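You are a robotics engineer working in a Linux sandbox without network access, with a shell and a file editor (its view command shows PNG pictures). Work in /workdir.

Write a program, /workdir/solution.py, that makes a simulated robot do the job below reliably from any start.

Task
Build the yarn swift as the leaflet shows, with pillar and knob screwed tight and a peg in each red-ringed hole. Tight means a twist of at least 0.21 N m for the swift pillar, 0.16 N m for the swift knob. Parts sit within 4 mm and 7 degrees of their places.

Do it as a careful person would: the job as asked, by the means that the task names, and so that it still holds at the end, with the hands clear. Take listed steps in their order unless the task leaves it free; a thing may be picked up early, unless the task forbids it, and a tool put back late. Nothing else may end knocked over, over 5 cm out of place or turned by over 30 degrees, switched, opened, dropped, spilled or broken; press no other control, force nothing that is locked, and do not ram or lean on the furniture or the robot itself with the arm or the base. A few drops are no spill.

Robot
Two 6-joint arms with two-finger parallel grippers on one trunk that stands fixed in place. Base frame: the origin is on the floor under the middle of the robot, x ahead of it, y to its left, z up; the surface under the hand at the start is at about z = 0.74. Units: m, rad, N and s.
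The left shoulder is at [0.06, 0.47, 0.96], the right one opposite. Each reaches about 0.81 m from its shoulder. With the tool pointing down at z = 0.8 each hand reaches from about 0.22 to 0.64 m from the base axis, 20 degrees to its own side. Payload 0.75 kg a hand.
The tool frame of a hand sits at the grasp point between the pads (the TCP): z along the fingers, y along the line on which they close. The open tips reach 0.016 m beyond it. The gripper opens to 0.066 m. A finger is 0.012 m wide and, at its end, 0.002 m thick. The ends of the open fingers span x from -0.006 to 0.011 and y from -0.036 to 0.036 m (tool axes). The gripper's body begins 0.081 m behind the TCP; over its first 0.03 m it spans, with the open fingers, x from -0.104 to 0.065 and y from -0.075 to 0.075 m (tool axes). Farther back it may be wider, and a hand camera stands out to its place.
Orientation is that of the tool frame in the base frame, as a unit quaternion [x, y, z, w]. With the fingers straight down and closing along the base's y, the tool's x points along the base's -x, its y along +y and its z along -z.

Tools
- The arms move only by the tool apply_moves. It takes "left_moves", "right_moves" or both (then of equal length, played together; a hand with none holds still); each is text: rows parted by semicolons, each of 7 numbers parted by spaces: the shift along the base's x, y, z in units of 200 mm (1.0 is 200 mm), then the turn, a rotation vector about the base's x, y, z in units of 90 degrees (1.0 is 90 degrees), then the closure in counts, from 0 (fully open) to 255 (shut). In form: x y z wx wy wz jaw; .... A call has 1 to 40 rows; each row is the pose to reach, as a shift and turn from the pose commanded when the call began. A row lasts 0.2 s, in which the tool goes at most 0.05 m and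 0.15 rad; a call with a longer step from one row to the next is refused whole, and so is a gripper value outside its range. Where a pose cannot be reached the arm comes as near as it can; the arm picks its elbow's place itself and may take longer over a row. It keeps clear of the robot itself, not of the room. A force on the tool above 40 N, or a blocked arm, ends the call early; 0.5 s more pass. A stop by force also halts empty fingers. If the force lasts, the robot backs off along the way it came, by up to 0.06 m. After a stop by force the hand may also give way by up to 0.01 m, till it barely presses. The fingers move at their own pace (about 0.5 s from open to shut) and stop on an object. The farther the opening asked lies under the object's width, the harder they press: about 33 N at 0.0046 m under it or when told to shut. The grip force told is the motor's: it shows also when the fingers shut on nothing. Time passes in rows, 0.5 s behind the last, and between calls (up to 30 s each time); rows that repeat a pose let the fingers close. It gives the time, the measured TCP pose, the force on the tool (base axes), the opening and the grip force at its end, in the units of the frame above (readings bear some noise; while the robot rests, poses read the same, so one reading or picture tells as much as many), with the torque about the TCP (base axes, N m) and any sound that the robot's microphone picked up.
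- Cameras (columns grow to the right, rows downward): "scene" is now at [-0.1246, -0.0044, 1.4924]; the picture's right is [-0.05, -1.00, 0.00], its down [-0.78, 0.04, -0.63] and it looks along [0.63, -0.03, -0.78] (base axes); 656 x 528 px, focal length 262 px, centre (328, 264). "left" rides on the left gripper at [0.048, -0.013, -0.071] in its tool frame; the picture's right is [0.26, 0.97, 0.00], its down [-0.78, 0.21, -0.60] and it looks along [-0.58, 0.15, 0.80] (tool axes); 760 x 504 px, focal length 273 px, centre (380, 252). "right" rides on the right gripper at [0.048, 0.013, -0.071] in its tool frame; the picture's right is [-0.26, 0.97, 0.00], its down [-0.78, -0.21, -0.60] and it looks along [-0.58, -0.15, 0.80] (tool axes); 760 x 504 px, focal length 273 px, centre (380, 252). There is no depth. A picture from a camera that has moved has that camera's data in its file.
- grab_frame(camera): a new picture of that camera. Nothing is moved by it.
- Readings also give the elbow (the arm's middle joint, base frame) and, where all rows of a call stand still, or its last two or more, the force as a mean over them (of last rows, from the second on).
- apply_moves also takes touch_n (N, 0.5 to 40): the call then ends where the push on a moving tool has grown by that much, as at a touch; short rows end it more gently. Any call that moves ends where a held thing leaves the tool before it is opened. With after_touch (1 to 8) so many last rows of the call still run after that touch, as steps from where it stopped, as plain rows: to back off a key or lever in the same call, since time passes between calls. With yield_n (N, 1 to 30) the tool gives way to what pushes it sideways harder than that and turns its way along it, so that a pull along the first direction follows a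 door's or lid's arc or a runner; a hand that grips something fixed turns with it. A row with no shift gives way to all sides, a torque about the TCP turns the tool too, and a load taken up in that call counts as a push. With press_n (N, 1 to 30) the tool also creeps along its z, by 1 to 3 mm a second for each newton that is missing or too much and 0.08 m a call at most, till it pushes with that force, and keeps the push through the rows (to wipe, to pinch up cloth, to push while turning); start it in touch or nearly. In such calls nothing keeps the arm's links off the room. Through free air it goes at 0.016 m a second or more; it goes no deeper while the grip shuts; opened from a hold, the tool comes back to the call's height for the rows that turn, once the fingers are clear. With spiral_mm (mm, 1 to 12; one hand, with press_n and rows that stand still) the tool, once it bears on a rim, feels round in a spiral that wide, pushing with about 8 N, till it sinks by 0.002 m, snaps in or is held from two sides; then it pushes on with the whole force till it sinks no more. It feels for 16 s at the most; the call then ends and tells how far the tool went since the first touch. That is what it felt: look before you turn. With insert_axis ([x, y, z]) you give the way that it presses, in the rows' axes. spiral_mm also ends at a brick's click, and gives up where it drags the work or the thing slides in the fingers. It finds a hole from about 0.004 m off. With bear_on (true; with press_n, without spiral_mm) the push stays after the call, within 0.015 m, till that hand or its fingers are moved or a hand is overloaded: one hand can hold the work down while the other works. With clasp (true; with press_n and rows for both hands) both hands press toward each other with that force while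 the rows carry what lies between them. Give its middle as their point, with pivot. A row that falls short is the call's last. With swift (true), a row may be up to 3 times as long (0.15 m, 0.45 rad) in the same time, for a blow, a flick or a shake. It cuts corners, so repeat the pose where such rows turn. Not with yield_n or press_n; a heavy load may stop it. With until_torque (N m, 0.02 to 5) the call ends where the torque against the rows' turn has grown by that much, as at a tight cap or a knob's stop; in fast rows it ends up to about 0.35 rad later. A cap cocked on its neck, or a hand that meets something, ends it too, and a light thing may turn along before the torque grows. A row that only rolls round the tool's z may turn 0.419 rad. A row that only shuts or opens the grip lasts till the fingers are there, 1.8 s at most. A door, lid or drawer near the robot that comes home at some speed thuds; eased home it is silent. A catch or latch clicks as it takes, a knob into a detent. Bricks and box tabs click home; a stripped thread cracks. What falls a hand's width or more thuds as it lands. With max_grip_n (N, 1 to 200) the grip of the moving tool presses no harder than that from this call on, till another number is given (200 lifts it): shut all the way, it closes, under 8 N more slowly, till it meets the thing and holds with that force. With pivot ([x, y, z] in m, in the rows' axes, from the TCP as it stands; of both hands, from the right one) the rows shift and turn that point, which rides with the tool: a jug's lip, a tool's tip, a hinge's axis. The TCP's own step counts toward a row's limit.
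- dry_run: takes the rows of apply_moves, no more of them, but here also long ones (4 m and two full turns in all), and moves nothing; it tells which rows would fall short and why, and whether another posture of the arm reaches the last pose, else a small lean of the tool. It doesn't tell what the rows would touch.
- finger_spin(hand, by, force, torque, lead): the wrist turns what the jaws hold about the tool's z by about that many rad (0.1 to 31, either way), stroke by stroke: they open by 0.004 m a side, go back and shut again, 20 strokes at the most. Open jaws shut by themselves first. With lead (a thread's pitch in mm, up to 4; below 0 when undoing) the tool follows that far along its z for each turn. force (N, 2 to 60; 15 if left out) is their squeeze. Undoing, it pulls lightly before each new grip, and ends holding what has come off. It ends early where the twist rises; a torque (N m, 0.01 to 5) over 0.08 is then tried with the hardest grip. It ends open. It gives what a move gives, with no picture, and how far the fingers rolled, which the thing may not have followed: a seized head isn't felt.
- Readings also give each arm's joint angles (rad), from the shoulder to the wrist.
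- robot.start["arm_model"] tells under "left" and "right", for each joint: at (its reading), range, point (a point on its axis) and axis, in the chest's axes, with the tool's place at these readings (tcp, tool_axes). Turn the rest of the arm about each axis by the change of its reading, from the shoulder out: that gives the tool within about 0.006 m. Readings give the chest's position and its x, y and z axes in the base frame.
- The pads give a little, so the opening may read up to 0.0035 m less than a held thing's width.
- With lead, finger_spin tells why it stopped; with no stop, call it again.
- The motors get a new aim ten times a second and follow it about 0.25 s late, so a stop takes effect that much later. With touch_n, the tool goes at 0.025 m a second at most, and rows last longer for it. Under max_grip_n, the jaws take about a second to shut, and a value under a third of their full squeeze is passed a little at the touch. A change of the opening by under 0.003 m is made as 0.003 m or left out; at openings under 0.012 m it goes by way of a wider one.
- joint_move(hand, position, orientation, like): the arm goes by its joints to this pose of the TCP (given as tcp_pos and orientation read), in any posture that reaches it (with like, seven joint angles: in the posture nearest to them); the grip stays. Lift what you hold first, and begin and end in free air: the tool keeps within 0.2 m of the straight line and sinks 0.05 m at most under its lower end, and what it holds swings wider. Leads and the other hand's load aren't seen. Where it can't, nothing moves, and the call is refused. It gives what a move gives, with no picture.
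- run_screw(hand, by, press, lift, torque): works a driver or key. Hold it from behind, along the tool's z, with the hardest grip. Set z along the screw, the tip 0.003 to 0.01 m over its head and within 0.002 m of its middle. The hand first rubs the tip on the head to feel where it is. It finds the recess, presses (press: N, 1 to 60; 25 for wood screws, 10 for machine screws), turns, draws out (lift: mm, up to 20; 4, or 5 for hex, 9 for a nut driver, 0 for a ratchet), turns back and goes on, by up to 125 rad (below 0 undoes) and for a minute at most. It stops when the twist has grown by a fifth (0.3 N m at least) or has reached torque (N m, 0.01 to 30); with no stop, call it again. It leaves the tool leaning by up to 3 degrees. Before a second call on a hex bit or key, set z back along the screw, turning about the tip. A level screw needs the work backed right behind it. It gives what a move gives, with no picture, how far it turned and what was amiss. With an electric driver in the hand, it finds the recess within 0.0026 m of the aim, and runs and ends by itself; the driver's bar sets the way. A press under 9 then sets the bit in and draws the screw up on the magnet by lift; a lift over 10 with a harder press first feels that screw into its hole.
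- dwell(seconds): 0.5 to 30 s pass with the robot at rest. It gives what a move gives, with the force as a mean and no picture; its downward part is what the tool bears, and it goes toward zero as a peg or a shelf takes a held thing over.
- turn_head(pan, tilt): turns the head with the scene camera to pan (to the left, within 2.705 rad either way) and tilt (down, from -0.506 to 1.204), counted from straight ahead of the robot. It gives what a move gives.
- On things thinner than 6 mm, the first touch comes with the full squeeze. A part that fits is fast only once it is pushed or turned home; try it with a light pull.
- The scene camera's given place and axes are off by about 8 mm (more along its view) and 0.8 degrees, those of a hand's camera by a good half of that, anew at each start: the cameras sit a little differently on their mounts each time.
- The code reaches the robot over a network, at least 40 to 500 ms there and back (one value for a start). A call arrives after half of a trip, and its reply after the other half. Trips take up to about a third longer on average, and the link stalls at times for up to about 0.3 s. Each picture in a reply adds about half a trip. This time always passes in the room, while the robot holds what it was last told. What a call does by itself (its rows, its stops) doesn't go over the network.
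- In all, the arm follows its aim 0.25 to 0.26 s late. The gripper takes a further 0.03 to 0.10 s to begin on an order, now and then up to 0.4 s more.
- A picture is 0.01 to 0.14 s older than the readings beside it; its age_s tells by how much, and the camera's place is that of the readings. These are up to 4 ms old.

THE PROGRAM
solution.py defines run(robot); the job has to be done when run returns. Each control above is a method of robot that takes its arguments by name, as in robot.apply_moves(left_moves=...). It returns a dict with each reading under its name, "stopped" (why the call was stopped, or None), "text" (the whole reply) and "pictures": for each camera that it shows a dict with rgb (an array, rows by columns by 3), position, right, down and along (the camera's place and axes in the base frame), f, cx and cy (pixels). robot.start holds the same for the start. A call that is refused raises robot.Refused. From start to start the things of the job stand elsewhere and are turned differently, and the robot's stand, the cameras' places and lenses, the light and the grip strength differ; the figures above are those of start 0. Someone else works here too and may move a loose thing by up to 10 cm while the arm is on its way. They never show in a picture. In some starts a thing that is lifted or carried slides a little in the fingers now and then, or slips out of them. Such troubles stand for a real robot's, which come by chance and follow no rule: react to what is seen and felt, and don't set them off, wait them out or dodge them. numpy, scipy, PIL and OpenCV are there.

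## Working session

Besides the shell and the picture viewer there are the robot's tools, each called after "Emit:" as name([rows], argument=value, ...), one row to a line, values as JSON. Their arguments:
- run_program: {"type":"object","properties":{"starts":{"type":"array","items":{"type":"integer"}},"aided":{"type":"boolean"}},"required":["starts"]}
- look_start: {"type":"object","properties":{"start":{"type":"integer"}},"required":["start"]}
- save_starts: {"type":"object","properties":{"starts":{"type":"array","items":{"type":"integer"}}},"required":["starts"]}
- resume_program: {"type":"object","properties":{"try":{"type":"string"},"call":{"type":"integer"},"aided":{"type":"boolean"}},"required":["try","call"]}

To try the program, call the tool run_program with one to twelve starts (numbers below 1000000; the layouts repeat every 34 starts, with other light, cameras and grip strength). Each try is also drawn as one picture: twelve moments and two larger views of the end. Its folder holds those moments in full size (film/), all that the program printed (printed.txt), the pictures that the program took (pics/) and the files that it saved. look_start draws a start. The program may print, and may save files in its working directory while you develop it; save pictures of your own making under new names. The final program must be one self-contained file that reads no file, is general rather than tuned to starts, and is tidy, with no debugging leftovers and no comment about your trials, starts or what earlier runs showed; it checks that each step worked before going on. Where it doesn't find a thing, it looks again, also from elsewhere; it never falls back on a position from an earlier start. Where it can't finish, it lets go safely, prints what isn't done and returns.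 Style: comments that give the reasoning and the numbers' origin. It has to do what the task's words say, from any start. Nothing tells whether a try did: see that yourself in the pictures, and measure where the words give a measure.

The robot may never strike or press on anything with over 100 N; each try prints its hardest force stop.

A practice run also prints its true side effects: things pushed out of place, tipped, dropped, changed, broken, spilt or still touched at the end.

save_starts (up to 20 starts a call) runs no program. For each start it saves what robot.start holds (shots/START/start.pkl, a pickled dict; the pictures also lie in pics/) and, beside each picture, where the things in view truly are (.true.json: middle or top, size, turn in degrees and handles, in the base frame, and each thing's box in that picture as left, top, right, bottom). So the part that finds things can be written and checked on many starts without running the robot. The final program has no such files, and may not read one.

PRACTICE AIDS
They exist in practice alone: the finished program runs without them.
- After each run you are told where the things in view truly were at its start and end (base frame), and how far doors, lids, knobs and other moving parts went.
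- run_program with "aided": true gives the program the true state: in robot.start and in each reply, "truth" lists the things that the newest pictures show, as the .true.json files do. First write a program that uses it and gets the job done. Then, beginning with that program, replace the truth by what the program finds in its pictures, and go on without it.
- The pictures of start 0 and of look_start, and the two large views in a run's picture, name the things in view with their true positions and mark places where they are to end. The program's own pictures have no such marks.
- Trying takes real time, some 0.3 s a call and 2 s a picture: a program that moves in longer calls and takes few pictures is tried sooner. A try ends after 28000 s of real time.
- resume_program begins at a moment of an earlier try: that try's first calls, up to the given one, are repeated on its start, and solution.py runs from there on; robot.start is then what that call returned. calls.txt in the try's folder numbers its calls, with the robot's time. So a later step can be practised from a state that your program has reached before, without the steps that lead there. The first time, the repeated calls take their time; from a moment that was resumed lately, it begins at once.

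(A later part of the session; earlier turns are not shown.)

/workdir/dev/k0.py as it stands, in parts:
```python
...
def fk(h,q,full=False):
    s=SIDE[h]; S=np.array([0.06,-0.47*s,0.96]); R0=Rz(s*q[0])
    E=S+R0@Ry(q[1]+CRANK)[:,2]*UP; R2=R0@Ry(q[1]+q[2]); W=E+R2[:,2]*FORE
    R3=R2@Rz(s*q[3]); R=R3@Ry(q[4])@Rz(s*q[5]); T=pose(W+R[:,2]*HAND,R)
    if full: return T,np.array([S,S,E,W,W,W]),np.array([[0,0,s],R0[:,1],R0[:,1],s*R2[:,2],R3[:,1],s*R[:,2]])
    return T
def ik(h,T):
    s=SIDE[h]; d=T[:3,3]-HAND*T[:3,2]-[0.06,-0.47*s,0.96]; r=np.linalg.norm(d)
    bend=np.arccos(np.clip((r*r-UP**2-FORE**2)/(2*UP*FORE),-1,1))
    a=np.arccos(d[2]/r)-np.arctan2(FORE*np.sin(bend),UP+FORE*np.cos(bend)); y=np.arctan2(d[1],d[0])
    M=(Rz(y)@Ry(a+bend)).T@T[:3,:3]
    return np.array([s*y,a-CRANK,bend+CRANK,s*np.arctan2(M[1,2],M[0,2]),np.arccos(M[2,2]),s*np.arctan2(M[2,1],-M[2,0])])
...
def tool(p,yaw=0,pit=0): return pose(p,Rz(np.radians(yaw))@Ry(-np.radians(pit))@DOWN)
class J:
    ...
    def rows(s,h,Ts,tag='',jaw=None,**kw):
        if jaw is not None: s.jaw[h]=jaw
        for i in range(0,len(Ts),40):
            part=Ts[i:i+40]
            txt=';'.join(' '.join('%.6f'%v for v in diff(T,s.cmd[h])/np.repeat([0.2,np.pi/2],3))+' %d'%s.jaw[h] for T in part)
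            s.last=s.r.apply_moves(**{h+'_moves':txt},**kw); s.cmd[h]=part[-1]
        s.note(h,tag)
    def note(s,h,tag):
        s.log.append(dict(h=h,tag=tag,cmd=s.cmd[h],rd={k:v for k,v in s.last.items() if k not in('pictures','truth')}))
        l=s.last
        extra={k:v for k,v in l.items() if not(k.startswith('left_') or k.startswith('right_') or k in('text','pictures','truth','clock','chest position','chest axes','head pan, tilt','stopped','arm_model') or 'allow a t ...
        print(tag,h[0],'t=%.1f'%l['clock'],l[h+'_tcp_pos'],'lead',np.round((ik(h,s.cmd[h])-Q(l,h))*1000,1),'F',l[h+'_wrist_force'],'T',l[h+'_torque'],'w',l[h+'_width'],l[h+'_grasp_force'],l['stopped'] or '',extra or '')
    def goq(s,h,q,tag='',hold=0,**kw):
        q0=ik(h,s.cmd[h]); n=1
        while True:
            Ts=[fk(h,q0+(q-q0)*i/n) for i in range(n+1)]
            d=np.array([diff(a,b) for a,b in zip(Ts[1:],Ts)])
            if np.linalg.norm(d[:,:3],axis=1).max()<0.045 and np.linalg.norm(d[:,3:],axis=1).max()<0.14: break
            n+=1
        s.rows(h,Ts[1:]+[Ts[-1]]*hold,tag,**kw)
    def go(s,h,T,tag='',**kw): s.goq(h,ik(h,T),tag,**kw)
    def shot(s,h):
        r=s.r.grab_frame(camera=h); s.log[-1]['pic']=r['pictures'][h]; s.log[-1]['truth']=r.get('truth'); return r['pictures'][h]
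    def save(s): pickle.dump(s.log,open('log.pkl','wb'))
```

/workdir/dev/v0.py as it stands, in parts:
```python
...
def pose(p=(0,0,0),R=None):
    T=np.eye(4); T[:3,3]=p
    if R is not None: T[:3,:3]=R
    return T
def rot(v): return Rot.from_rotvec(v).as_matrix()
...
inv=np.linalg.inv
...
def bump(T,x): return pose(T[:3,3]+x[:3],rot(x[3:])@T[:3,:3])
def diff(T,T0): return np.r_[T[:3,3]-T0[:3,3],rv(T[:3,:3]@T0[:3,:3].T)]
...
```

```bash
cd /workdir; cat > dev/t5.py <<'E'
import sys; sys.path.insert(0,'/workdir/dev')
from k0 import *
from scipy.optimize import least_squares
np.set_printoptions(precision=2,suppress=True,linewidth=200)
D=pickle.load(open('/workdir/dev/res.pkl','rb'))
def torques(h,q):
    T,P,A=fk(h,q,True); g=np.array([0,0,-9.81]); tau=np.zeros(6)
    ms=[(0.8,(P[1]+P[2])/2,1),(0.7,(P[2]+P[3])/2,2),(0.8,T[:3,3]-0.11*T[:3,2],5)]
    for m,c,last in ms:
        for j in range(last+1): tau[j]+=A[j]@np.cross(c-P[j],m*g)
    return tau
for h in('right','left'):
    d=[x for x in D if x[7]==h and (x[9]=='rnd' or x[0] in(0,6,18))]
    M0=np.mean([inv(fk(h,x[8]))@x[6] for x in d],0); M0=pose(M0[:3,3],Rot.from_matrix(M0[:3,:3]).as_matrix()); print(M0)
    def cam(x,p):
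        q=x[8]; qt=q+p[:6]+p[6:12]*torques(h,q)
        C=fk(h,qt)@bump(M0,p[12:18]); return pose(p[18:21],rot(p[21:24]))@C
    def fun(p,sig,raw=False):
        out=[p/sig]; r=[]
        for x in d:
            W=bump(x[5],np.r_[p[24+3*x[1]:26+3*x[1]],0,0,0,p[26+3*x[1]]])
            Tp=inv(cam(x,p))@W; e=diff(Tp,x[2]); r.append(e)
            C=inv(x[3]+np.eye(6)*10)*9+np.diag(np.r_[[.0007]*3,[.003]*3]**2)
            out.append(np.linalg.solve(np.linalg.cholesky(C),e))
        if raw: return np.array(r),np.array(out[1:])
        return np.concatenate(out)
    for name,sig in (('off+mount',np.r_[[.05]*6,[1e-7]*6,[.005]*3,[.01]*3,[1e-7]*6]),('+sag',np.r_[[.05]*6,[.02]*6,[.005]*3,[.01]*3,[1e-7]*6]),('+base',np.r_[[.05]*6,[.02]*6,[.005]*3,[.01]*3,[.005]*3,[.01]*3])):
        sig=np.r_[sig,np.tile([.0004,.0004,.005],4)]
        s=least_squares(fun,np.zeros(36),args=(sig,),loss='cauchy',f_scale=1.5,x_scale=sig)
        r,z=fun(s.x,sig,True); p=s.x*1000
        print(h,name,'cost %.1f'%s.cost,'off',p[:6],'sag',p[6:12],'mount',p[12:18],'base',p[18:24]); print('   med|res|',np.median(abs(r),0)*[1e3,1e3,1e3,57,57,57], 'n',len(d))
print(torques('right',D[0][8]))
E
export OMP_NUM_THREADS=1; time python3 dev/t5.py
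```

```text
[[-0.26 -0.77 -0.58  0.05]
 [ 0.97 -0.21 -0.15  0.01]
 [-0.   -0.6   0.8  -0.07]
 [ 0.    0.    0.    1.  ]]
right off+mount cost 255.7 off [ 23.65   2.29  -6.2  -58.42 -39.61 -34.74] sag [-0. -0. -0.  0. -0.  0.] mount [ 1.33  0.92 -1.31  6.65  7.07 -1.26] base [-0.  0.  0.  0.  0. -0.]
   med|res| [0.34 0.66 0.86 0.48 0.35 0.24] n 72
right +sag cost 252.8 off [ 23.38  10.17 -10.99 -58.79 -38.61 -35.05] sag [-0.   -0.78  0.39 -1.15 -4.16 -0.  ] mount [ 1.36  0.96 -1.61  6.96  6.6  -1.27] base [-0.  0.  0.  0.  0. -0.]
   med|res| [0.37 0.65 0.72 0.45 0.38 0.24] n 72
right +base cost 216.9 off [ 24.57 -21.26  -1.95 -59.34 -39.32 -36.01] sag [-0.    0.71  0.75 -0.74 -0.69  0.  ] mount [ 1.59  1.1  -0.88  8.    5.82 -1.31] base [-20.02  -1.62  -0.84  -4.22  14.79  -4.42]
   med|res| [0.44 0.57 0.81 0.43 0.28 0.21] n 72
[[ 0.26 -0.77 -0.58  0.05]
 [ 0.97  0.21  0.15 -0.01]
 [ 0.   -0.6   0.8  -0.07]
 [ 0.    0.    0.    1.  ]]
left off+mount cost 43.1 off [-6.57  0.69  2.4   2.43  9.29  5.29] sag [-0.  0. -0. -0.  0.  0.] mount [ 1.71  3.06  1.49 -6.44  0.71 -0.79] base [ 0. -0.  0.  0.  0. -0.]
   med|res| [0.59 0.88 1.24 0.33 0.58 0.29] n 16
left +sag cost 39.6 off [-6.17 -7.35 29.17  0.88  9.33  6.17] sag [  0.     1.92  -9.69 -20.56  -0.3    0.  ] mount [ 1.84  3.33 -0.38 -5.05  0.45 -0.86] base [ 0. -0.  0.  0.  0. -0.]
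   med|res| [0.37 0.6  1.43 0.32 0.52 0.2 ] n 16
left +base cost 35.8 off [ -2.32 -20.74  31.1    1.28   4.43   8.18] sag [ 0.    1.89 -4.31 -9.18 -0.6  -0.  ] mount [ 2.55  3.24  1.89 -5.07 -2.11 -0.96] base [ 0.99 -0.23  2.29  0.82  4.11 -1.8 ]
   med|res| [0.52 0.46 1.28 0.27 0.52 0.12] n 16
[ 0.    7.98  3.19 -0.01 -0.01 -0.  ]
real	0m53.042s
user	0m52.813s
sys	0m0.072s
```

```bash
cd /workdir; cat > solution.py <<'E'
import sys,time; sys.path.insert(0,'/workdir/dev')
from k0 import *
np.set_printoptions(suppress=True,linewidth=200)
def run(robot):
    b=J(robot)
    def jm(h,T):
        b.last=robot.joint_move(hand=h,position=list(T[:3,3]),orientation=list(Rot.from_matrix(T[:3,:3]).as_quat()),like=list(np.insert(ik(h,T),2,0))); b.cmd[h]=T; b.note(h,'jm')
    for h,y in(('left',.5),('right',-.65)):
        jm(h,tool([0.40,y,0.92],0,-20))
        b.rows(h,[b.cmd[h]]*2,'still')
        for jaw in (0,64,128,192,255):
            b.rows(h,[b.cmd[h]]*2,'jaw%d'%jaw,jaw=jaw); b.shot(h)
        b.rows(h,[b.cmd[h]]*2,'jaw0',jaw=0)
    b.go('left',tool([0.33,0.10,0.98],-90,75))
    for yaw in(0,90,180):
        b.go('right',tool([0.33,-0.13,0.87],yaw),'pose'); b.shot('left')
    b.go('left',tool([0.33,0.40,0.98]))
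    rng=np.random.default_rng(0)
    A=np.array([.016,.03,.024,.016,.008,.016])
    h='right'
    for p,yaw,pit in(([0.39,-0.035,0.83],10,0),([0.39,-0.035,0.83],170,0),([0.35,-0.4,0.83],0,0),([0.6,-0.4,0.83],90,0),([0.5,-0.05,0.85],45,30),([0.3,-0.45,0.9],-90,0)):
        q=ik(h,tool(p,yaw,pit))
        for s in(1,-1):
            b.goq(h,q-s*0.06,'pre'); b.goq(h,q,'dir%+d'%s); b.rows(h,[b.cmd[h]]*4,'rest%+d'%s)
    b.save()
E
```

```text
(no output)
```

Emit:
run_program(starts=[30], aided=true)

```text
start 30: the program ran to its end; ended at 117 s after 70 calls; force stops 0; side effects: none; picture: runs/008_start30/film.png
truly, at the start (base frame, m): studded swift foot middle [0.404, -0.105, 0.757], turned -16.0 degrees; cross foot middle [0.487, -0.489, 0.751], turned 27.0 degrees; bearing ring middle [0.358, 0.013, 0.744], turned -136.0 degrees; swift arm middle [0.398, -0.282, 0.749], turned -7.0 degrees; swift arm middle [0.439, -0.375, 0.749], turned -3.0 degrees; yarn peg middle [0.571, 0.233, 0.793], turned -113.0 degrees; yarn peg middle [0.552, 0.187, 0.793], turned -113.0 degrees; yarn peg middle [0.533, 0.14, 0.793], turned -113.0 degrees; yarn peg middle [0.513, 0.094, 0.793], turned -113.0 degrees; swift pillar middle [0.325, 0.077, 0.756], turned 8.0 degrees; swift knob middle [0.375, 0.214, 0.752], turned -78.0 degrees
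truly, at the end (base frame, m): 
.066 0.0  
pre r t=89.9 [0.6331, -0.4387, 0.8727] lead [ -4.1 -11.6 -15.5  -1.   -3.3  -7.9] F [-6.7, -0.3, -0.1] T [0.05, -0.03, -0.05] w 0.066 0.1  
dir+1 r t=91.1 [0.5994, -0.4006, 0.824] lead [ -0.1 -12.6   3.5   3.    0.7   5.1] F [-1.6, -0.4, 1.9] T [-0.03, -0.04, 0.04] w 0.066 0.1  
rest+1 r t=92.7 [0.5985, -0.4007, 0.8232] lead [ -0.1 -14.6   3.5   3.   -2.3   5.1] F [-0.8, -0.3, 0.6] T [0.0, -0.06, 0.06] w 0.066 0.1  
pre r t=93.9 [0.5537, -0.3661, 0.7804] lead [ 0.9 -8.6  2.5  9.   3.7  4.1] F [1.3, -0.2, 4.0] T [-0.04, -0.2, 0.08] w 0.066 0.1  
dir-1 r t=95.1 [0.5896, -0.3996, 0.8042] lead [ -2.1 -37.6 -21.5  -3.    6.7  -6.9] F [1.0, 0.0, -2.8] T [0.03, 0.06, -0.07] w 0.066 0.1  
rest-1 r t=96.8 [0.5902, -0.3996, 0.8048] lead [ -2.1 -37.6 -21.5  -3.    9.7  -5.9] F [2.3, 0.9, -2.3] T [0.0, 0.04, -0.07] w 0.066 0.1  
pre r t=99.4 [0.5487, -0.0651, 0.8915] lead [ -0.4 -36.6  -4.    1.6  -8.1   7.6] F [5.5, 5.7, -0.5] T [-0.04, 0.0, 0.03] w 0.066 0.0  
dir+1 r t=100.5 [0.4978, -0.0532, 0.8433] lead [  0.6  -4.6 -16.    7.6   8.9   4.6] F [0.9, -0.5, 2.1] T [-0.02, -0.09, 0.06] w 0.066 0.0  
rest+1 r t=102.2 [0.4971, -0.0536, 0.8422] lead [  0.6  -4.6 -17.    1.6   6.9   4.6] F [-0.1, -0.6, 0.8] T [0.01, -0.06, 0.03] w 0.066 0.0  
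pre r t=103.4 [0.4414, -0.0517, 0.7848] lead [  2.6  -3.6 -10.    9.6   1.9   5.6] F [-0.1, 0.2, 1.7] T [-0.02, -0.11, 0.05] w 0.066 0.1  
dir-1 r t=104.6 [0.4911, -0.0587, 0.8254] lead [  1.6 -27.6 -21.   -1.4 -14.1  -7.4] F [-0.2, 0.3, -2.1] T [0.04, 0.07, -0.05] w 0.066 0.0  
rest-1 r t=106.2 [0.4928, -0.0571, 0.8279] lead [  1.6 -25.6 -19.   -1.4  -7.1   2.6] F [1.6, 2.0, -2.2] T [0.01, 0.02, -0.04] w 0.066 0.0  
pre r t=110.4 [0.3364, -0.4705, 0.9285] lead [ -7.9 -17.9  -2.3  -1.    5.8   3.9] F [3.8, 1.1, -0.8] T [0.04, -0.04, 0.05] w 0.066 0.0  
dir+1 r t=111.6 [0.3004, -0.4521, 0.9] lead [10.1  0.1 -1.3 -0.   4.8 11.9] F [0.0, -1.0, 1.1] T [-0.01, -0.05, 0.08] w 0.066 0.0  
rest+1 r t=113.2 [0.2992, -0.4517, 0.8994] lead [ 8.1 -1.9 -1.3 -3.  -0.2 11.9] F [-0.1, -1.6, 1.2] T [-0.03, -0.08, 0.08] w 0.066 0.0  
pre r t=114.4 [0.2593, -0.4322, 0.8738] lead [ 2.1 -5.9  0.7  4.   5.8  1.9] F [0.4, -0.9, 1.1] T [0.01, -0.04, 0.08] w 0.066 0.1  
dir-1 r t=115.6 [0.2919, -0.4471, 0.8917] lead [-10.9 -13.9 -20.3  -5.    4.8  -9.1] F [0.4, 0.3, -1.8] T [0.02, 0.06, -0.04] w 0.066 0.3  
rest-1 r t=117.2 [0.2934, -0.4475, 0.8924] lead [-10.9 -13.9 -19.3  -3.    6.8  -9.1] F [-1.1, 1.2, -1.8] T [0.05, 0.0, -0.07] w 0.066 0.0
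```

```bash
cd /workdir; grep -v jaw runs/008_start30/printed.txt | grep -v '^pre\|^dir' | cut -c1-200; P=runs/008_start30/pics; ls $P/*.png | tr '\n' ' '; python3 - <<'E'
import pickle,cv2,numpy as np
L=[l for l in pickle.load(open('/workdir/runs/008_start30/log.pkl','rb')) if 'pic' in l]
g=lambda im:(255*(im/255.)**0.55).astype(np.uint8)[:,:,::-1]
print([(l['tag'],l['rd']['left_width'],l['rd']['right_width']) for l in L])
ims=[g(L[i]['pic']['rgb']) for i in (0,2,4,10,11,12)]
cv2.imwrite('/workdir/dev/t.png',np.vstack([np.hstack(ims[i:i+2]) for i in(0,2,4)]))
E
```

```text
jm l t=1.6 [0.3993, 0.5006, 0.9185] lead [ 3.7 -3.  -3.8 -2.1  3.6  8.2] F [-0.6, -0.2, 2.1] T [-0.07, 0.04, -0.05] w 0.066 0.1  
still l t=2.8 [0.3988, 0.5009, 0.9169] lead [ 3.7 -6.  -3.8 -1.1  3.6  6.2] F [-1.7, 0.4, 1.9] T [-0.04, -0.05, -0.03] w 0.066 0.0  
jm r t=16.0 [0.3995, -0.6486, 0.9163] lead [-1.1 -7.3 -4.9 -4.5  2.8 -6. ] F [0.2, -0.6, 0.7] T [-0.04, -0.07, -0.05] w 0.066 0.0  
still r t=17.2 [0.3992, -0.6484, 0.9162] lead [-1.1 -7.3 -4.9 -2.5  2.8 -4. ] F [-0.8, 1.6, 0.9] T [-0.03, -0.06, -0.07] w 0.066 0.2  
 l t=33.4 [0.3306, 0.1013, 0.9675] lead [  1.8 -25.4  -1.4   6.8   4.7  -7.5] F [3.9, -1.3, -2.2] T [-0.02, 0.08, -0.07] w 0.066 0.0  
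pose r t=37.1 [0.3312, -0.1318, 0.8661] lead [  2.7 -13.9   7.    3.   -7.6   4.7] F [0.0, 0.0, 2.6] T [-0.08, -0.02, 0.01] w 0.066 0.1  
pose r t=40.8 [0.329, -0.1335, 0.8622] lead [  2.7 -13.9  -7.    0.    3.4 -13.1] F [0.4, -0.5, 1.0] T [-0.02, 0.01, -0.05] w 0.066 0.1  
pose r t=44.5 [0.3286, -0.1342, 0.862] lead [  2.7 -13.9  -7.    2.   -0.6 -10.9] F [-0.3, 0.1, 0.4] T [0.05, -0.01, -0.09] w 0.066 0.0  
 l t=50.2 [0.3251, 0.3982, 0.9697] lead [ -6.3 -18.6 -20.   -5.    7.2   7.7] F [0.6, 0.9, -0.8] T [-0.01, 0.02, -0.04] w 0.066 0.2  
rest+1 r t=58.2 [0.3903, -0.0359, 0.8248] lead [ -0.2 -12.5   3.9   2.   -1.8   7.3] F [0.1, -0.2, 1.3] T [-0.03, -0.01, 0.09] w 0.066 0.0  
rest-1 r t=62.3 [0.3827, -0.0433, 0.8075] lead [ -0.2 -32.5 -19.1  -3.   -3.8  -2.7] F [0.4, 1.0, -2.0] T [-0.02, 0.01, -0.07] w 0.066 0.1  
rest+1 r t=70.2 [0.39, -0.0386, 0.823] lead [  1.8  -8.5 -10.1   3.    6.2   3.7] F [-0.6, -1.0, 1.4] T [0.0, -0.02, 0.09] w 0.066 0.1  
rest-1 r t=74.2 [0.3848, -0.0451, 0.8056] lead [  3.8 -34.5 -21.1   0.    1.2  -3.3] F [0.0, 1.1, -1.3] T [0.01, 0.01, -0.03] w 0.066 0.0  
rest+1 r t=82.4 [0.3501, -0.4014, 0.8295] lead [ 4.8 -6.4  3.6 -0.  -5.6  4.8] F [-0.3, -0.8, 1.8] T [0.02, -0.03, 0.02] w 0.066 0.1  
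rest-1 r t=86.7 [0.3431, -0.4005, 0.8237] lead [ -4.2 -20.4  -3.4   2.  -11.6  -4.2] F [-0.3, 0.0, -2.2] T [0.03, 0.04, -0.02] w 0.066 0.0  
rest+1 r t=92.7 [0.5985, -0.4007, 0.8232] lead [ -0.1 -14.6   3.5   3.   -2.3   5.1] F [-0.8, -0.3, 0.6] T [0.0, -0.06, 0.06] w 0.066 0.1  
rest-1 r t=96.8 [0.5902, -0.3996, 0.8048] lead [ -2.1 -37.6 -21.5  -3.    9.7  -5.9] F [2.3, 0.9, -2.3] T [0.0, 0.04, -0.07] w 0.066 0.1  
rest+1 r t=102.2 [0.4971, -0.0536, 0.8422] lead [  0.6  -4.6 -17.    1.6   6.9   4.6] F [-0.1, -0.6, 0.8] T [0.01, -0.06, 0.03] w 0.066 0.0  
rest-1 r t=106.2 [0.4928, -0.0571, 0.8279] lead [  1.6 -25.6 -19.   -1.4  -7.1   2.6] F [1.6, 2.0, -2.2] T [0.01, 0.02, -0.04] w 0.066 0.0  
rest+1 r t=113.2 [0.2992, -0.4517, 0.8994] lead [ 8.1 -1.9 -1.3 -3.  -0.2 11.9] F [-0.1, -1.6, 1.2] T [-0.03, -0.08, 0.08] w 0.066 0.0  
rest-1 r t=117.2 [0.2934, -0.4475, 0.8924] lead [-10.9 -13.9 -19.3  -3.    6.8  -9.1] F [-1.1, 1.2, -1.8] T [0.05, 0.0, -0.07] w 0.066 0.0  
runs/008_start30/pics/000_left.png runs/008_start30/pics/000_right.png runs/008_start30/pics/000_scene.png runs/008_start30/pics/004_left.png runs/008_start30/pics/007_left.png runs/008_start30/pics/009_left.png runs/008_start30/pics/011_left.png runs/008_start30/pics/014_left.png runs/008_start30/pics/020_right.png runs/008_start30/pics/022_right.png runs/008_start30/pics/024_right.png runs/008_start30/pics/027_right.png runs/008_start30/pics/029_right.png runs/008_start30/pics/035_left.png runs/008_start30/pics/038_left.png runs/008_start30/pics/040_left.png [('jaw0', 0.066, 0.066), ('jaw64', 0.049, 0.066), ('jaw128', 0.033, 0.066), ('jaw192', 0.0159, 0.066), ('jaw255', 0.0, 0.066), ('jaw0', 0.066, 0.066), ('jaw64', 0.066, 0.049), ('jaw128', 0.066, 0.033), ('jaw192', 0.066, 0.0159), ('jaw255', 0.066, 0.0),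 ('pose', 0.066, 0.066), ('pose', 0.066, 0.066), ('pose', 0.066, 0.066)]
```

View /workdir/dev/t.png

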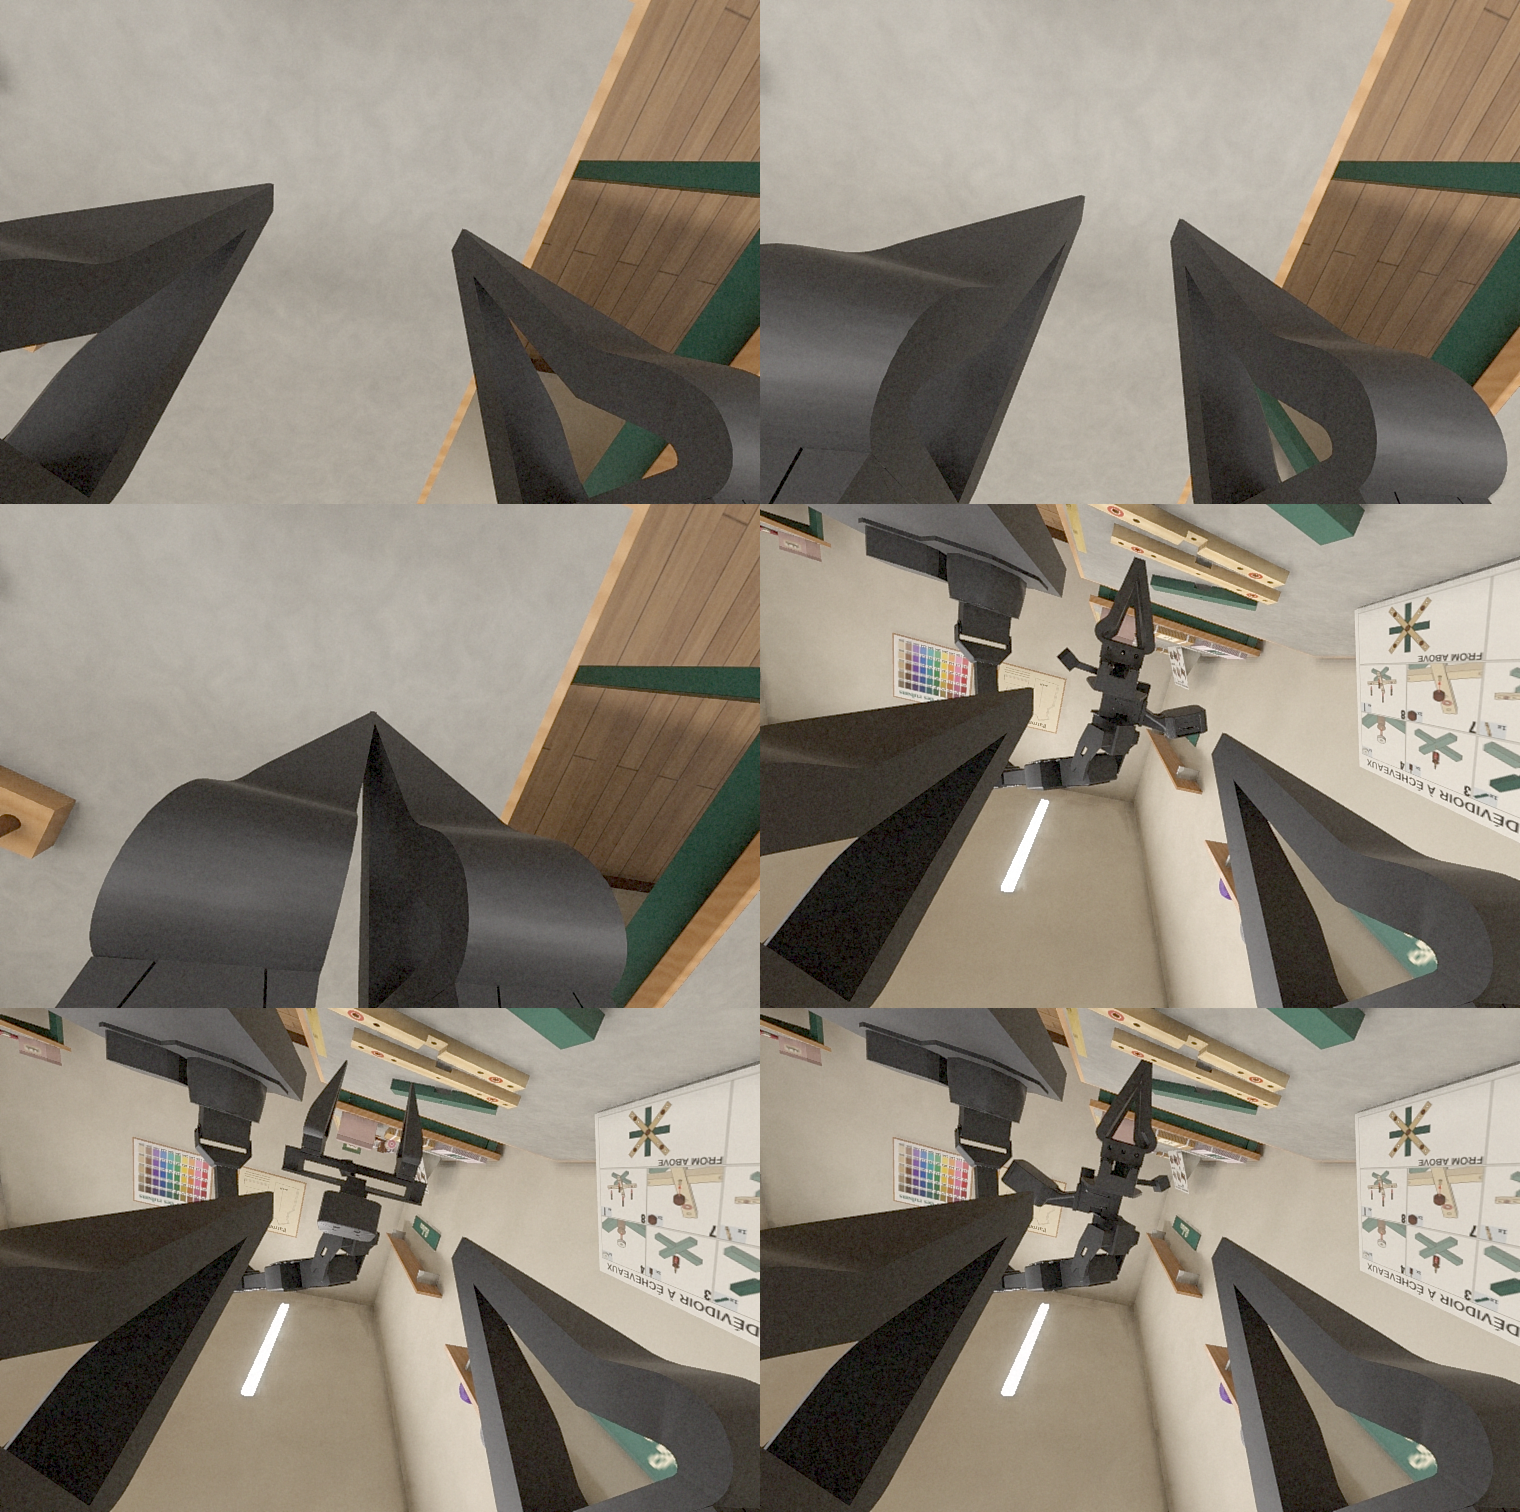

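```bash
cd /workdir; ls; ls dev src runs; cat dev/k0.py; cat dev/v0.py
```

```text
dev
pics
runs
shots
solution.py
src
start0
dev:
__pycache__
cams.pkl
colors.py
k0.py
lib0.py
m0.png
m1.png
m2.png
mont.py
res.pkl
t.png
t1.py
t2.py
t3.py
t4.py
t5.py
tile.py
top.py
v0.py

runs:
002_start1
004_start0
005_start5
006_start5
007_start5
008_start30

src:
from v0 import *
SIDE={'left':-1,'right':1}
UP,FORE,HAND,CRANK=0.3058,0.300,0.200,0.1965
def Rz(a): c,s=np.cos(a),np.sin(a); return np.array([[c,-s,0],[s,c,0],[0,0,1]])
def Ry(a): c,s=np.cos(a),np.sin(a); return np.array([[c,0,s],[0,1,0],[-s,0,c]])
def Rx(a): c,s=np.cos(a),np.sin(a); return np.array([[1,0,0],[0,c,-s],[0,s,c]])
def fk(h,q,full=False):
    s=SIDE[h]; S=np.array([0.06,-0.47*s,0.96]); R0=Rz(s*q[0])
    E=S+R0@Ry(q[1]+CRANK)[:,2]*UP; R2=R0@Ry(q[1]+q[2]); W=E+R2[:,2]*FORE
    R3=R2@Rz(s*q[3]); R=R3@Ry(q[4])@Rz(s*q[5]); T=pose(W+R[:,2]*HAND,R)
    if full: return T,np.array([S,S,E,W,W,W]),np.array([[0,0,s],R0[:,1],R0[:,1],s*R2[:,2],R3[:,1],s*R[:,2]])
    return T
def ik(h,T):
    s=SIDE[h]; d=T[:3,3]-HAND*T[:3,2]-[0.06,-0.47*s,0.96]; r=np.linalg.norm(d)
    bend=np.arccos(np.clip((r*r-UP**2-FORE**2)/(2*UP*FORE),-1,1))
    a=np.arccos(d[2]/r)-np.arctan2(FORE*np.sin(bend),UP+FORE*np.cos(bend)); y=np.arctan2(d[1],d[0])
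    M=(Rz(y)@Ry(a+bend)).T@T[:3,:3]
    return np.array([s*y,a-CRANK,bend+CRANK,s*np.arctan2(M[1,2],M[0,2]),np.arccos(M[2,2]),s*np.arctan2(M[2,1],-M[2,0])])
def Q(rd,h): return np.delete(np.array(rd[h+'_joint angles']),2)
def TP(rd,h): return pose(rd[h+'_tcp_pos'],Rot.from_quat(rd[h+'_orientation']).as_matrix())
DOWN=Ry(np.pi)
def tool(p,yaw=0,pit=0): return pose(p,Rz(np.radians(yaw))@Ry(-np.radians(pit))@DOWN)
class J:
    def __init__(s,robot):
        s.r=robot; s.last=robot.start; s.cmd={h:TP(s.last,h) for h in SIDE}; s.jaw={h:0 for h in SIDE}; s.log=[]
    def rows(s,h,Ts,tag='',jaw=None,**kw):
        if jaw is not None: s.jaw[h]=jaw
        for i in range(0,len(Ts),40):
            part=Ts[i:i+40]
            txt=';'.join(' '.join('%.6f'%v for v in diff(T,s.cmd[h])/np.repeat([0.2,np.pi/2],3))+' %d'%s.jaw[h] for T in part)
            s.last=s.r.apply_moves(**{h+'_moves':txt},**kw); s.cmd[h]=part[-1]
        s.note(h,tag)
    def note(s,h,tag):
        s.log.append(dict(h=h,tag=tag,cmd=s.cmd[h],rd={k:v for k,v in s.last.items() if k not in('pictures','truth')}))
        l=s.last
        extra={k:v for k,v in l.items() if not(k.startswith('left_') or k.startswith('right_') or k in('text','pictures','truth','clock','chest position','chest axes','head pan, tilt','stopped','arm_model') or 'allow a turn' in k)}
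        print(tag,h[0],'t=%.1f'%l['clock'],l[h+'_tcp_pos'],'lead',np.round((ik(h,s.cmd[h])-Q(l,h))*1000,1),'F',l[h+'_wrist_force'],'T',l[h+'_torque'],'w',l[h+'_width'],l[h+'_grasp_force'],l['stopped'] or '',extra or '')
    def goq(s,h,q,tag='',hold=0,**kw):
        q0=ik(h,s.cmd[h]); n=1
        while True:
            Ts=[fk(h,q0+(q-q0)*i/n) for i in range(n+1)]
            d=np.array([diff(a,b) for a,b in zip(Ts[1:],Ts)])
            if np.linalg.norm(d[:,:3],axis=1).max()<0.045 and np.linalg.norm(d[:,3:],axis=1).max()<0.14: break
            n+=1
        s.rows(h,Ts[1:]+[Ts[-1]]*hold,tag,**kw)
    def go(s,h,T,tag='',**kw): s.goq(h,ik(h,T),tag,**kw)
    def shot(s,h):
        r=s.r.grab_frame(camera=h); s.log[-1]['pic']=r['pictures'][h]; s.log[-1]['truth']=r.get('truth'); return r['pictures'][h]
    def save(s): pickle.dump(s.log,open('log.pkl','wb'))
import numpy as np, cv2, pickle
from scipy.spatial.transform import Rotation as Rot
def pose(p=(0,0,0),R=None):
    T=np.eye(4); T[:3,3]=p
    if R is not None: T[:3,:3]=R
    return T
def rot(v): return Rot.from_rotvec(v).as_matrix()
def rv(R): return Rot.from_matrix(R[:3,:3]).as_rotvec()
def ap(T,P): return P@T[:3,:3].T+T[:3,3]
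inv=np.linalg.inv
class Shape:
    def __init__(s): s.e=[]; s.solids=[]
    def box(s,lo,hi,skip=()):
        lo,hi=np.array(lo,float),np.array(hi,float); I=np.eye(3)
        s.solids.append(np.vstack([np.c_[I,-hi],np.c_[-I,lo]]))
        for a in range(3):
            b,c=(a+1)%3,(a+2)%3
            for sb in(-1,1):
                for sc in(-1,1):
                    p=lo.copy(); p[b]=hi[b] if sb>0 else lo[b]; p[c]=hi[c] if sc>0 else lo[c]
                    q=p.copy(); q[a]=hi[a]
                    s.e.append(np.r_[p,q,sb*I[b],sc*I[c],1])
        return s
    def prism(s,prof,w):
        # profile in x,z counter-clockwise
        n=len(prof); P=np.array(prof,float); D=np.roll(P,-1,0)-P; N=np.c_[D[:,1],0*D[:,0],-D[:,0]]; N/=np.linalg.norm(N,axis=1)[:,None]
        for i in range(n):
            a,b=P[i],P[(i+1)%n]
            for sg in(-1,1): s.e.append(np.r_[a[0],sg*w,a[1],b[0],sg*w,b[1],N[i],0,sg,0,1])
            if D[i-1,0]*D[i,1]-D[i-1,1]*D[i,0]>0: s.e.append(np.r_[a[0],-w,a[1],a[0],w,a[1],N[i-1],N[i],float(N[i-1]@N[i]<0.5)])
        return s
    def solid(s,lo,hi):
        I=np.eye(3); s.solids.append(np.vstack([np.c_[I,-np.array(hi)],np.c_[-I,np.array(lo)]])); return s
    def circle(s,c,r,n=24,up=1):
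        a=np.arange(n+1)*2*np.pi/n; r=r*(1+np.pi**2/n**2/3)
        P=np.c_[c[0]+r*np.cos(a),c[1]+r*np.sin(a),c[2]+0*a]
        for i in range(n): s.e.append(np.r_[P[i],P[i+1],0,0,up,0,0,up,2])
        return s
    def lathe(s,prof,n=48):
        P=np.array(prof,float); D=np.diff(P,axis=0); N=np.c_[D[:,1],-D[:,0]]; N/=np.linalg.norm(N,axis=1)[:,None]
        a=np.arange(n)*2*np.pi/n; h=np.pi/n
        def ring(r,z,a): return np.c_[r*np.cos(a),r*np.sin(a),z+0*a]
        for i in range(len(D)):
            if abs(D[i,1])>1e-6:
                s.e+=list(np.c_[ring(*P[i],a),ring(*P[i+1],a),ring(*N[i],a-h),ring(*N[i],a+h),0*a])
                if D[i,1]>0:
                    nn=ring(*N[i],a[::2]); s.solids.append(np.vstack([np.c_[nn,-np.sum(nn*ring(*P[i]*[np.cos(2*h),1],a[::2]),1)],[0,0,1,-P[i+1,1]],[0,0,-1,P[i,1]]]))
            if i and D[i-1,0]*D[i,1]-D[i-1,1]*D[i,0]>0:
                s.e+=list(np.c_[ring(*P[i],a-h),ring(*P[i],a+h),ring(*N[i-1],a),ring(*N[i],a),0*a+float(N[i-1]@N[i]<0.5)])
        return s
    def done(s): s.e=np.array(s.e); return s
def hidden(shape,P,eye,margin=2e-4):
    out=np.zeros(len(P),bool); D=eye-P
    for S in shape.solids:
        f=P@S[:,:3].T+S[:,3]+margin; g=D@S[:,:3].T
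        with np.errstate(all='ignore'): t=-f/g
        t0=np.max(np.where(g<0,t,0),1); t1=np.min(np.where(g>0,t,1),1)
        out|=t1>np.maximum(t0,0)
    return out
class View:
    def __init__(s,pic):
        s.rgb=pic['rgb']; s.f=pic['f']; s.c=np.array([pic['cx'],pic['cy']])-0.5
        R=np.c_[pic['right'],pic['down'],pic['along']]; U,_,V=np.linalg.svd(R); s.T=pose(pic['position'],U@V)
        s.im=cv2.GaussianBlur(s.rgb.astype('f'),(0,0),0.6); s.h,s.w=s.rgb.shape[:2]
    def proj(s,P): return P[:,:2]/np.maximum(P[:,2:],1e-3)*s.f+s.c
    def get(s,im,uv): return cv2.remap(im,uv[...,0].astype('f'),uv[...,1].astype('f'),cv2.INTER_LINEAR,borderMode=cv2.BORDER_REPLICATE)
def samples(view,shape,T,gap=3):
    eye=inv(T)[:3,3]; e=shape.e; mid=(e[:,:3]+e[:,3:6])/2; d=eye-mid; d/=np.linalg.norm(d,axis=1)[:,None]
    a,b=np.sum(e[:,6:9]*d,1),np.sum(e[:,9:12]*d,1)
    sil=(a>0)!=(b>0); keep=sil|((e[:,12]>0)&(a>0)&(b>0))
    e,sil,a,b,mid=e[keep],sil[keep],a[keep],b[keep],mid[keep]
    L=np.linalg.norm(e[:,3:6]-e[:,:3],axis=1)*view.f/np.linalg.norm(eye-mid,axis=1)/gap
    cum=np.r_[0,np.cumsum(L)]; k=np.arange(0.5,cum[-1],1.0); i=np.searchsorted(cum,k)-1; t=((k-cum[i])/L[i])[:,None]
    P=e[i,:3]*(1-t)+e[i,3:6]*t; tan=e[i,3:6]-e[i,:3]; tan/=np.linalg.norm(tan,axis=1)[:,None]
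    outw=e[i,6:9]+e[i,9:12]
    C=ap(T,P); uv=view.proj(C)
    ok=(C[:,2]>0.02)&(uv>3).all(1)&(uv<[view.w-4,view.h-4]).all(1)&~hidden(shape,P,eye)
    tv=view.proj(ap(T,P+tan*1e-4))-uv; n=np.c_[tv[:,1],-tv[:,0]]; n/=np.linalg.norm(n,axis=1)[:,None]+1e-12
    n*=np.where(np.sum((view.proj(ap(T,P+outw*1e-4))-uv)*n,1)<0,-1,1)[:,None]
    kind=np.where(sil[i],0,e[i,12]).astype(int)
    return P[ok],uv[ok],n[ok],kind[ok]
def jac(view,T,P,n):
    C=ap(T,P); z=C[:,2:]
    g=np.c_[n/z,-np.sum(n*C[:,:2],1)/z[:,0]**2]*view.f
    return np.c_[g,np.cross(C-T[:3,3],g)]
def bump(T,x): return pose(T[:3,3]+x[:3],rot(x[3:])@T[:3,:3])
def diff(T,T0): return np.r_[T[:3,3]-T0[:3,3],rv(T[:3,:3]@T0[:3,:3].T)]
def fit(view,shape,T,sig,inside,reach=(24,16,10,6,4,3,2.5,2.5)):
    T0=T.copy(); W0=np.diag(1/np.array(sig)**2)
    for L in reach:
        P,uv,n,kind=samples(view,shape,T)
        if L>6: m=kind==0; P,uv,n,kind=P[m],uv[m],n[m],kind[m]
        if len(P)<8: return T,None,0
        t=np.arange(-L-2.5,L+2.6,0.5); q=uv[:,None]+t[None,:,None]*n[:,None]
        pr=view.get(view.im,q); g=np.linalg.norm(pr[:,6:-4]-pr[:,4:-6],axis=2)
        ins=view.get(inside,q); tt=t[5:-5]
        like=np.where((kind==0)[:,None],(ins[:,:-10]+(0.15 if L<=6 else 0))*(1.05-ins[:,10:]),np.maximum(ins[:,:-10],ins[:,10:]))
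        peak=np.zeros_like(g,bool); peak[:,1:-1]=(g[:,1:-1]>=g[:,:-2])&(g[:,1:-1]>g[:,2:])
        dark=view.get(view.dark,q); free=np.maximum(dark[:,:-10],dark[:,10:])<0.3
        sc=peak*free*like*g**2/(g**2+8**2)*np.exp(-0.5*(tt/L)**2)
        j=np.clip(sc.argmax(1),1,len(tt)-2); r=np.arange(len(j)); w=sc[r,j]
        a,b,c=g[r,j-1],g[r,j],g[r,j+1]; d=tt[j]+0.25*(a-c)/np.minimum(a-2*b+c,-1e-6)
        w=np.where(w>0.12,w,0); d=np.where(w>0,d,0)
        J=jac(view,T,P,n); x=np.zeros(6); x0=diff(T,T0)
        for k in range(6):
            s=max(0.4,L/(2+k)) if L>3 else 0.4; res=d-J@x; ww=w/(1+(res/s)**2)/max(s,0.7)**2
            H=J.T@(J*ww[:,None]); x=np.linalg.solve(H+W0,J.T@(ww*d)-W0@x0)
        T=bump(T,x)
    view.dbg=(P,uv,n,kind,d,w,res)
    return T,H,np.mean((w>0)&(abs(res)<1))
def bar(L,W,H,up,ch=0.002,cl=0.0005):
    a=W/2+cl; l=L/2
    pr=[(-l,0),(l,0),(l,H),(a+ch,H),(a,H-ch),(a,H/2),(-a,H/2),(-a,H-ch),(-a-ch,H),(-l,H)]
    if not up: pr=[(x,H-z) for x,z in pr[::-1]]
    s=Shape().prism(pr,W/2).solid((-l,-W/2,0),(-a-ch/2,W/2,H)).solid((a+ch/2,-W/2,0),(l,W/2,H))
    return s.solid((-l,-W/2,0 if up else H/2),(l,W/2,H/2 if up else H))
def classes(v):
    im=v.im+4; g=im.mean(2); sat=(im.max(2)-im.min(2))/g
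    m=(sat<0.3)&(g>50)&(g<220); white=np.median(im[m]/g[m][:,None],axis=0); v.level=np.median(g[m])
    im=im/white; u=np.log(im[...,0]/im[...,1]); w=np.log(im[...,2]/im[...,1])
    st=lambda x,a,b: np.clip((x-a)/(b-a),0,1).astype('f')
    v.u,v.w_,v.g=u,w,g
    v.cl={'green':st(-u,0.05,0.2),'pale':st(-w,0.15,0.3)*st(-u,-0.35,-0.25),'brown':st(u,0.15,0.3)}
    v.dark=cv2.dilate(((g<0.27*v.level)&(abs(u)<0.17)).astype('f'),np.ones((2,2)))
    v.dark=cv2.morphologyEx(v.dark,cv2.MORPH_OPEN,np.ones((7,7)))
def draw(v,items,s=2):
    im=cv2.resize(v.rgb[:,:,::-1],None,fx=s,fy=s,interpolation=cv2.INTER_CUBIC)
    for shape,T in items:
        P,uv,n,kind=samples(v,shape,T)
        for p,k in zip(uv,kind): cv2.circle(im,tuple(np.round(((p+0.5)*s-0.5)*16).astype(int)),12,[(0,0,255),(255,128,0),(255,0,255)][k],-1,cv2.LINE_AA,4)
    return im
```

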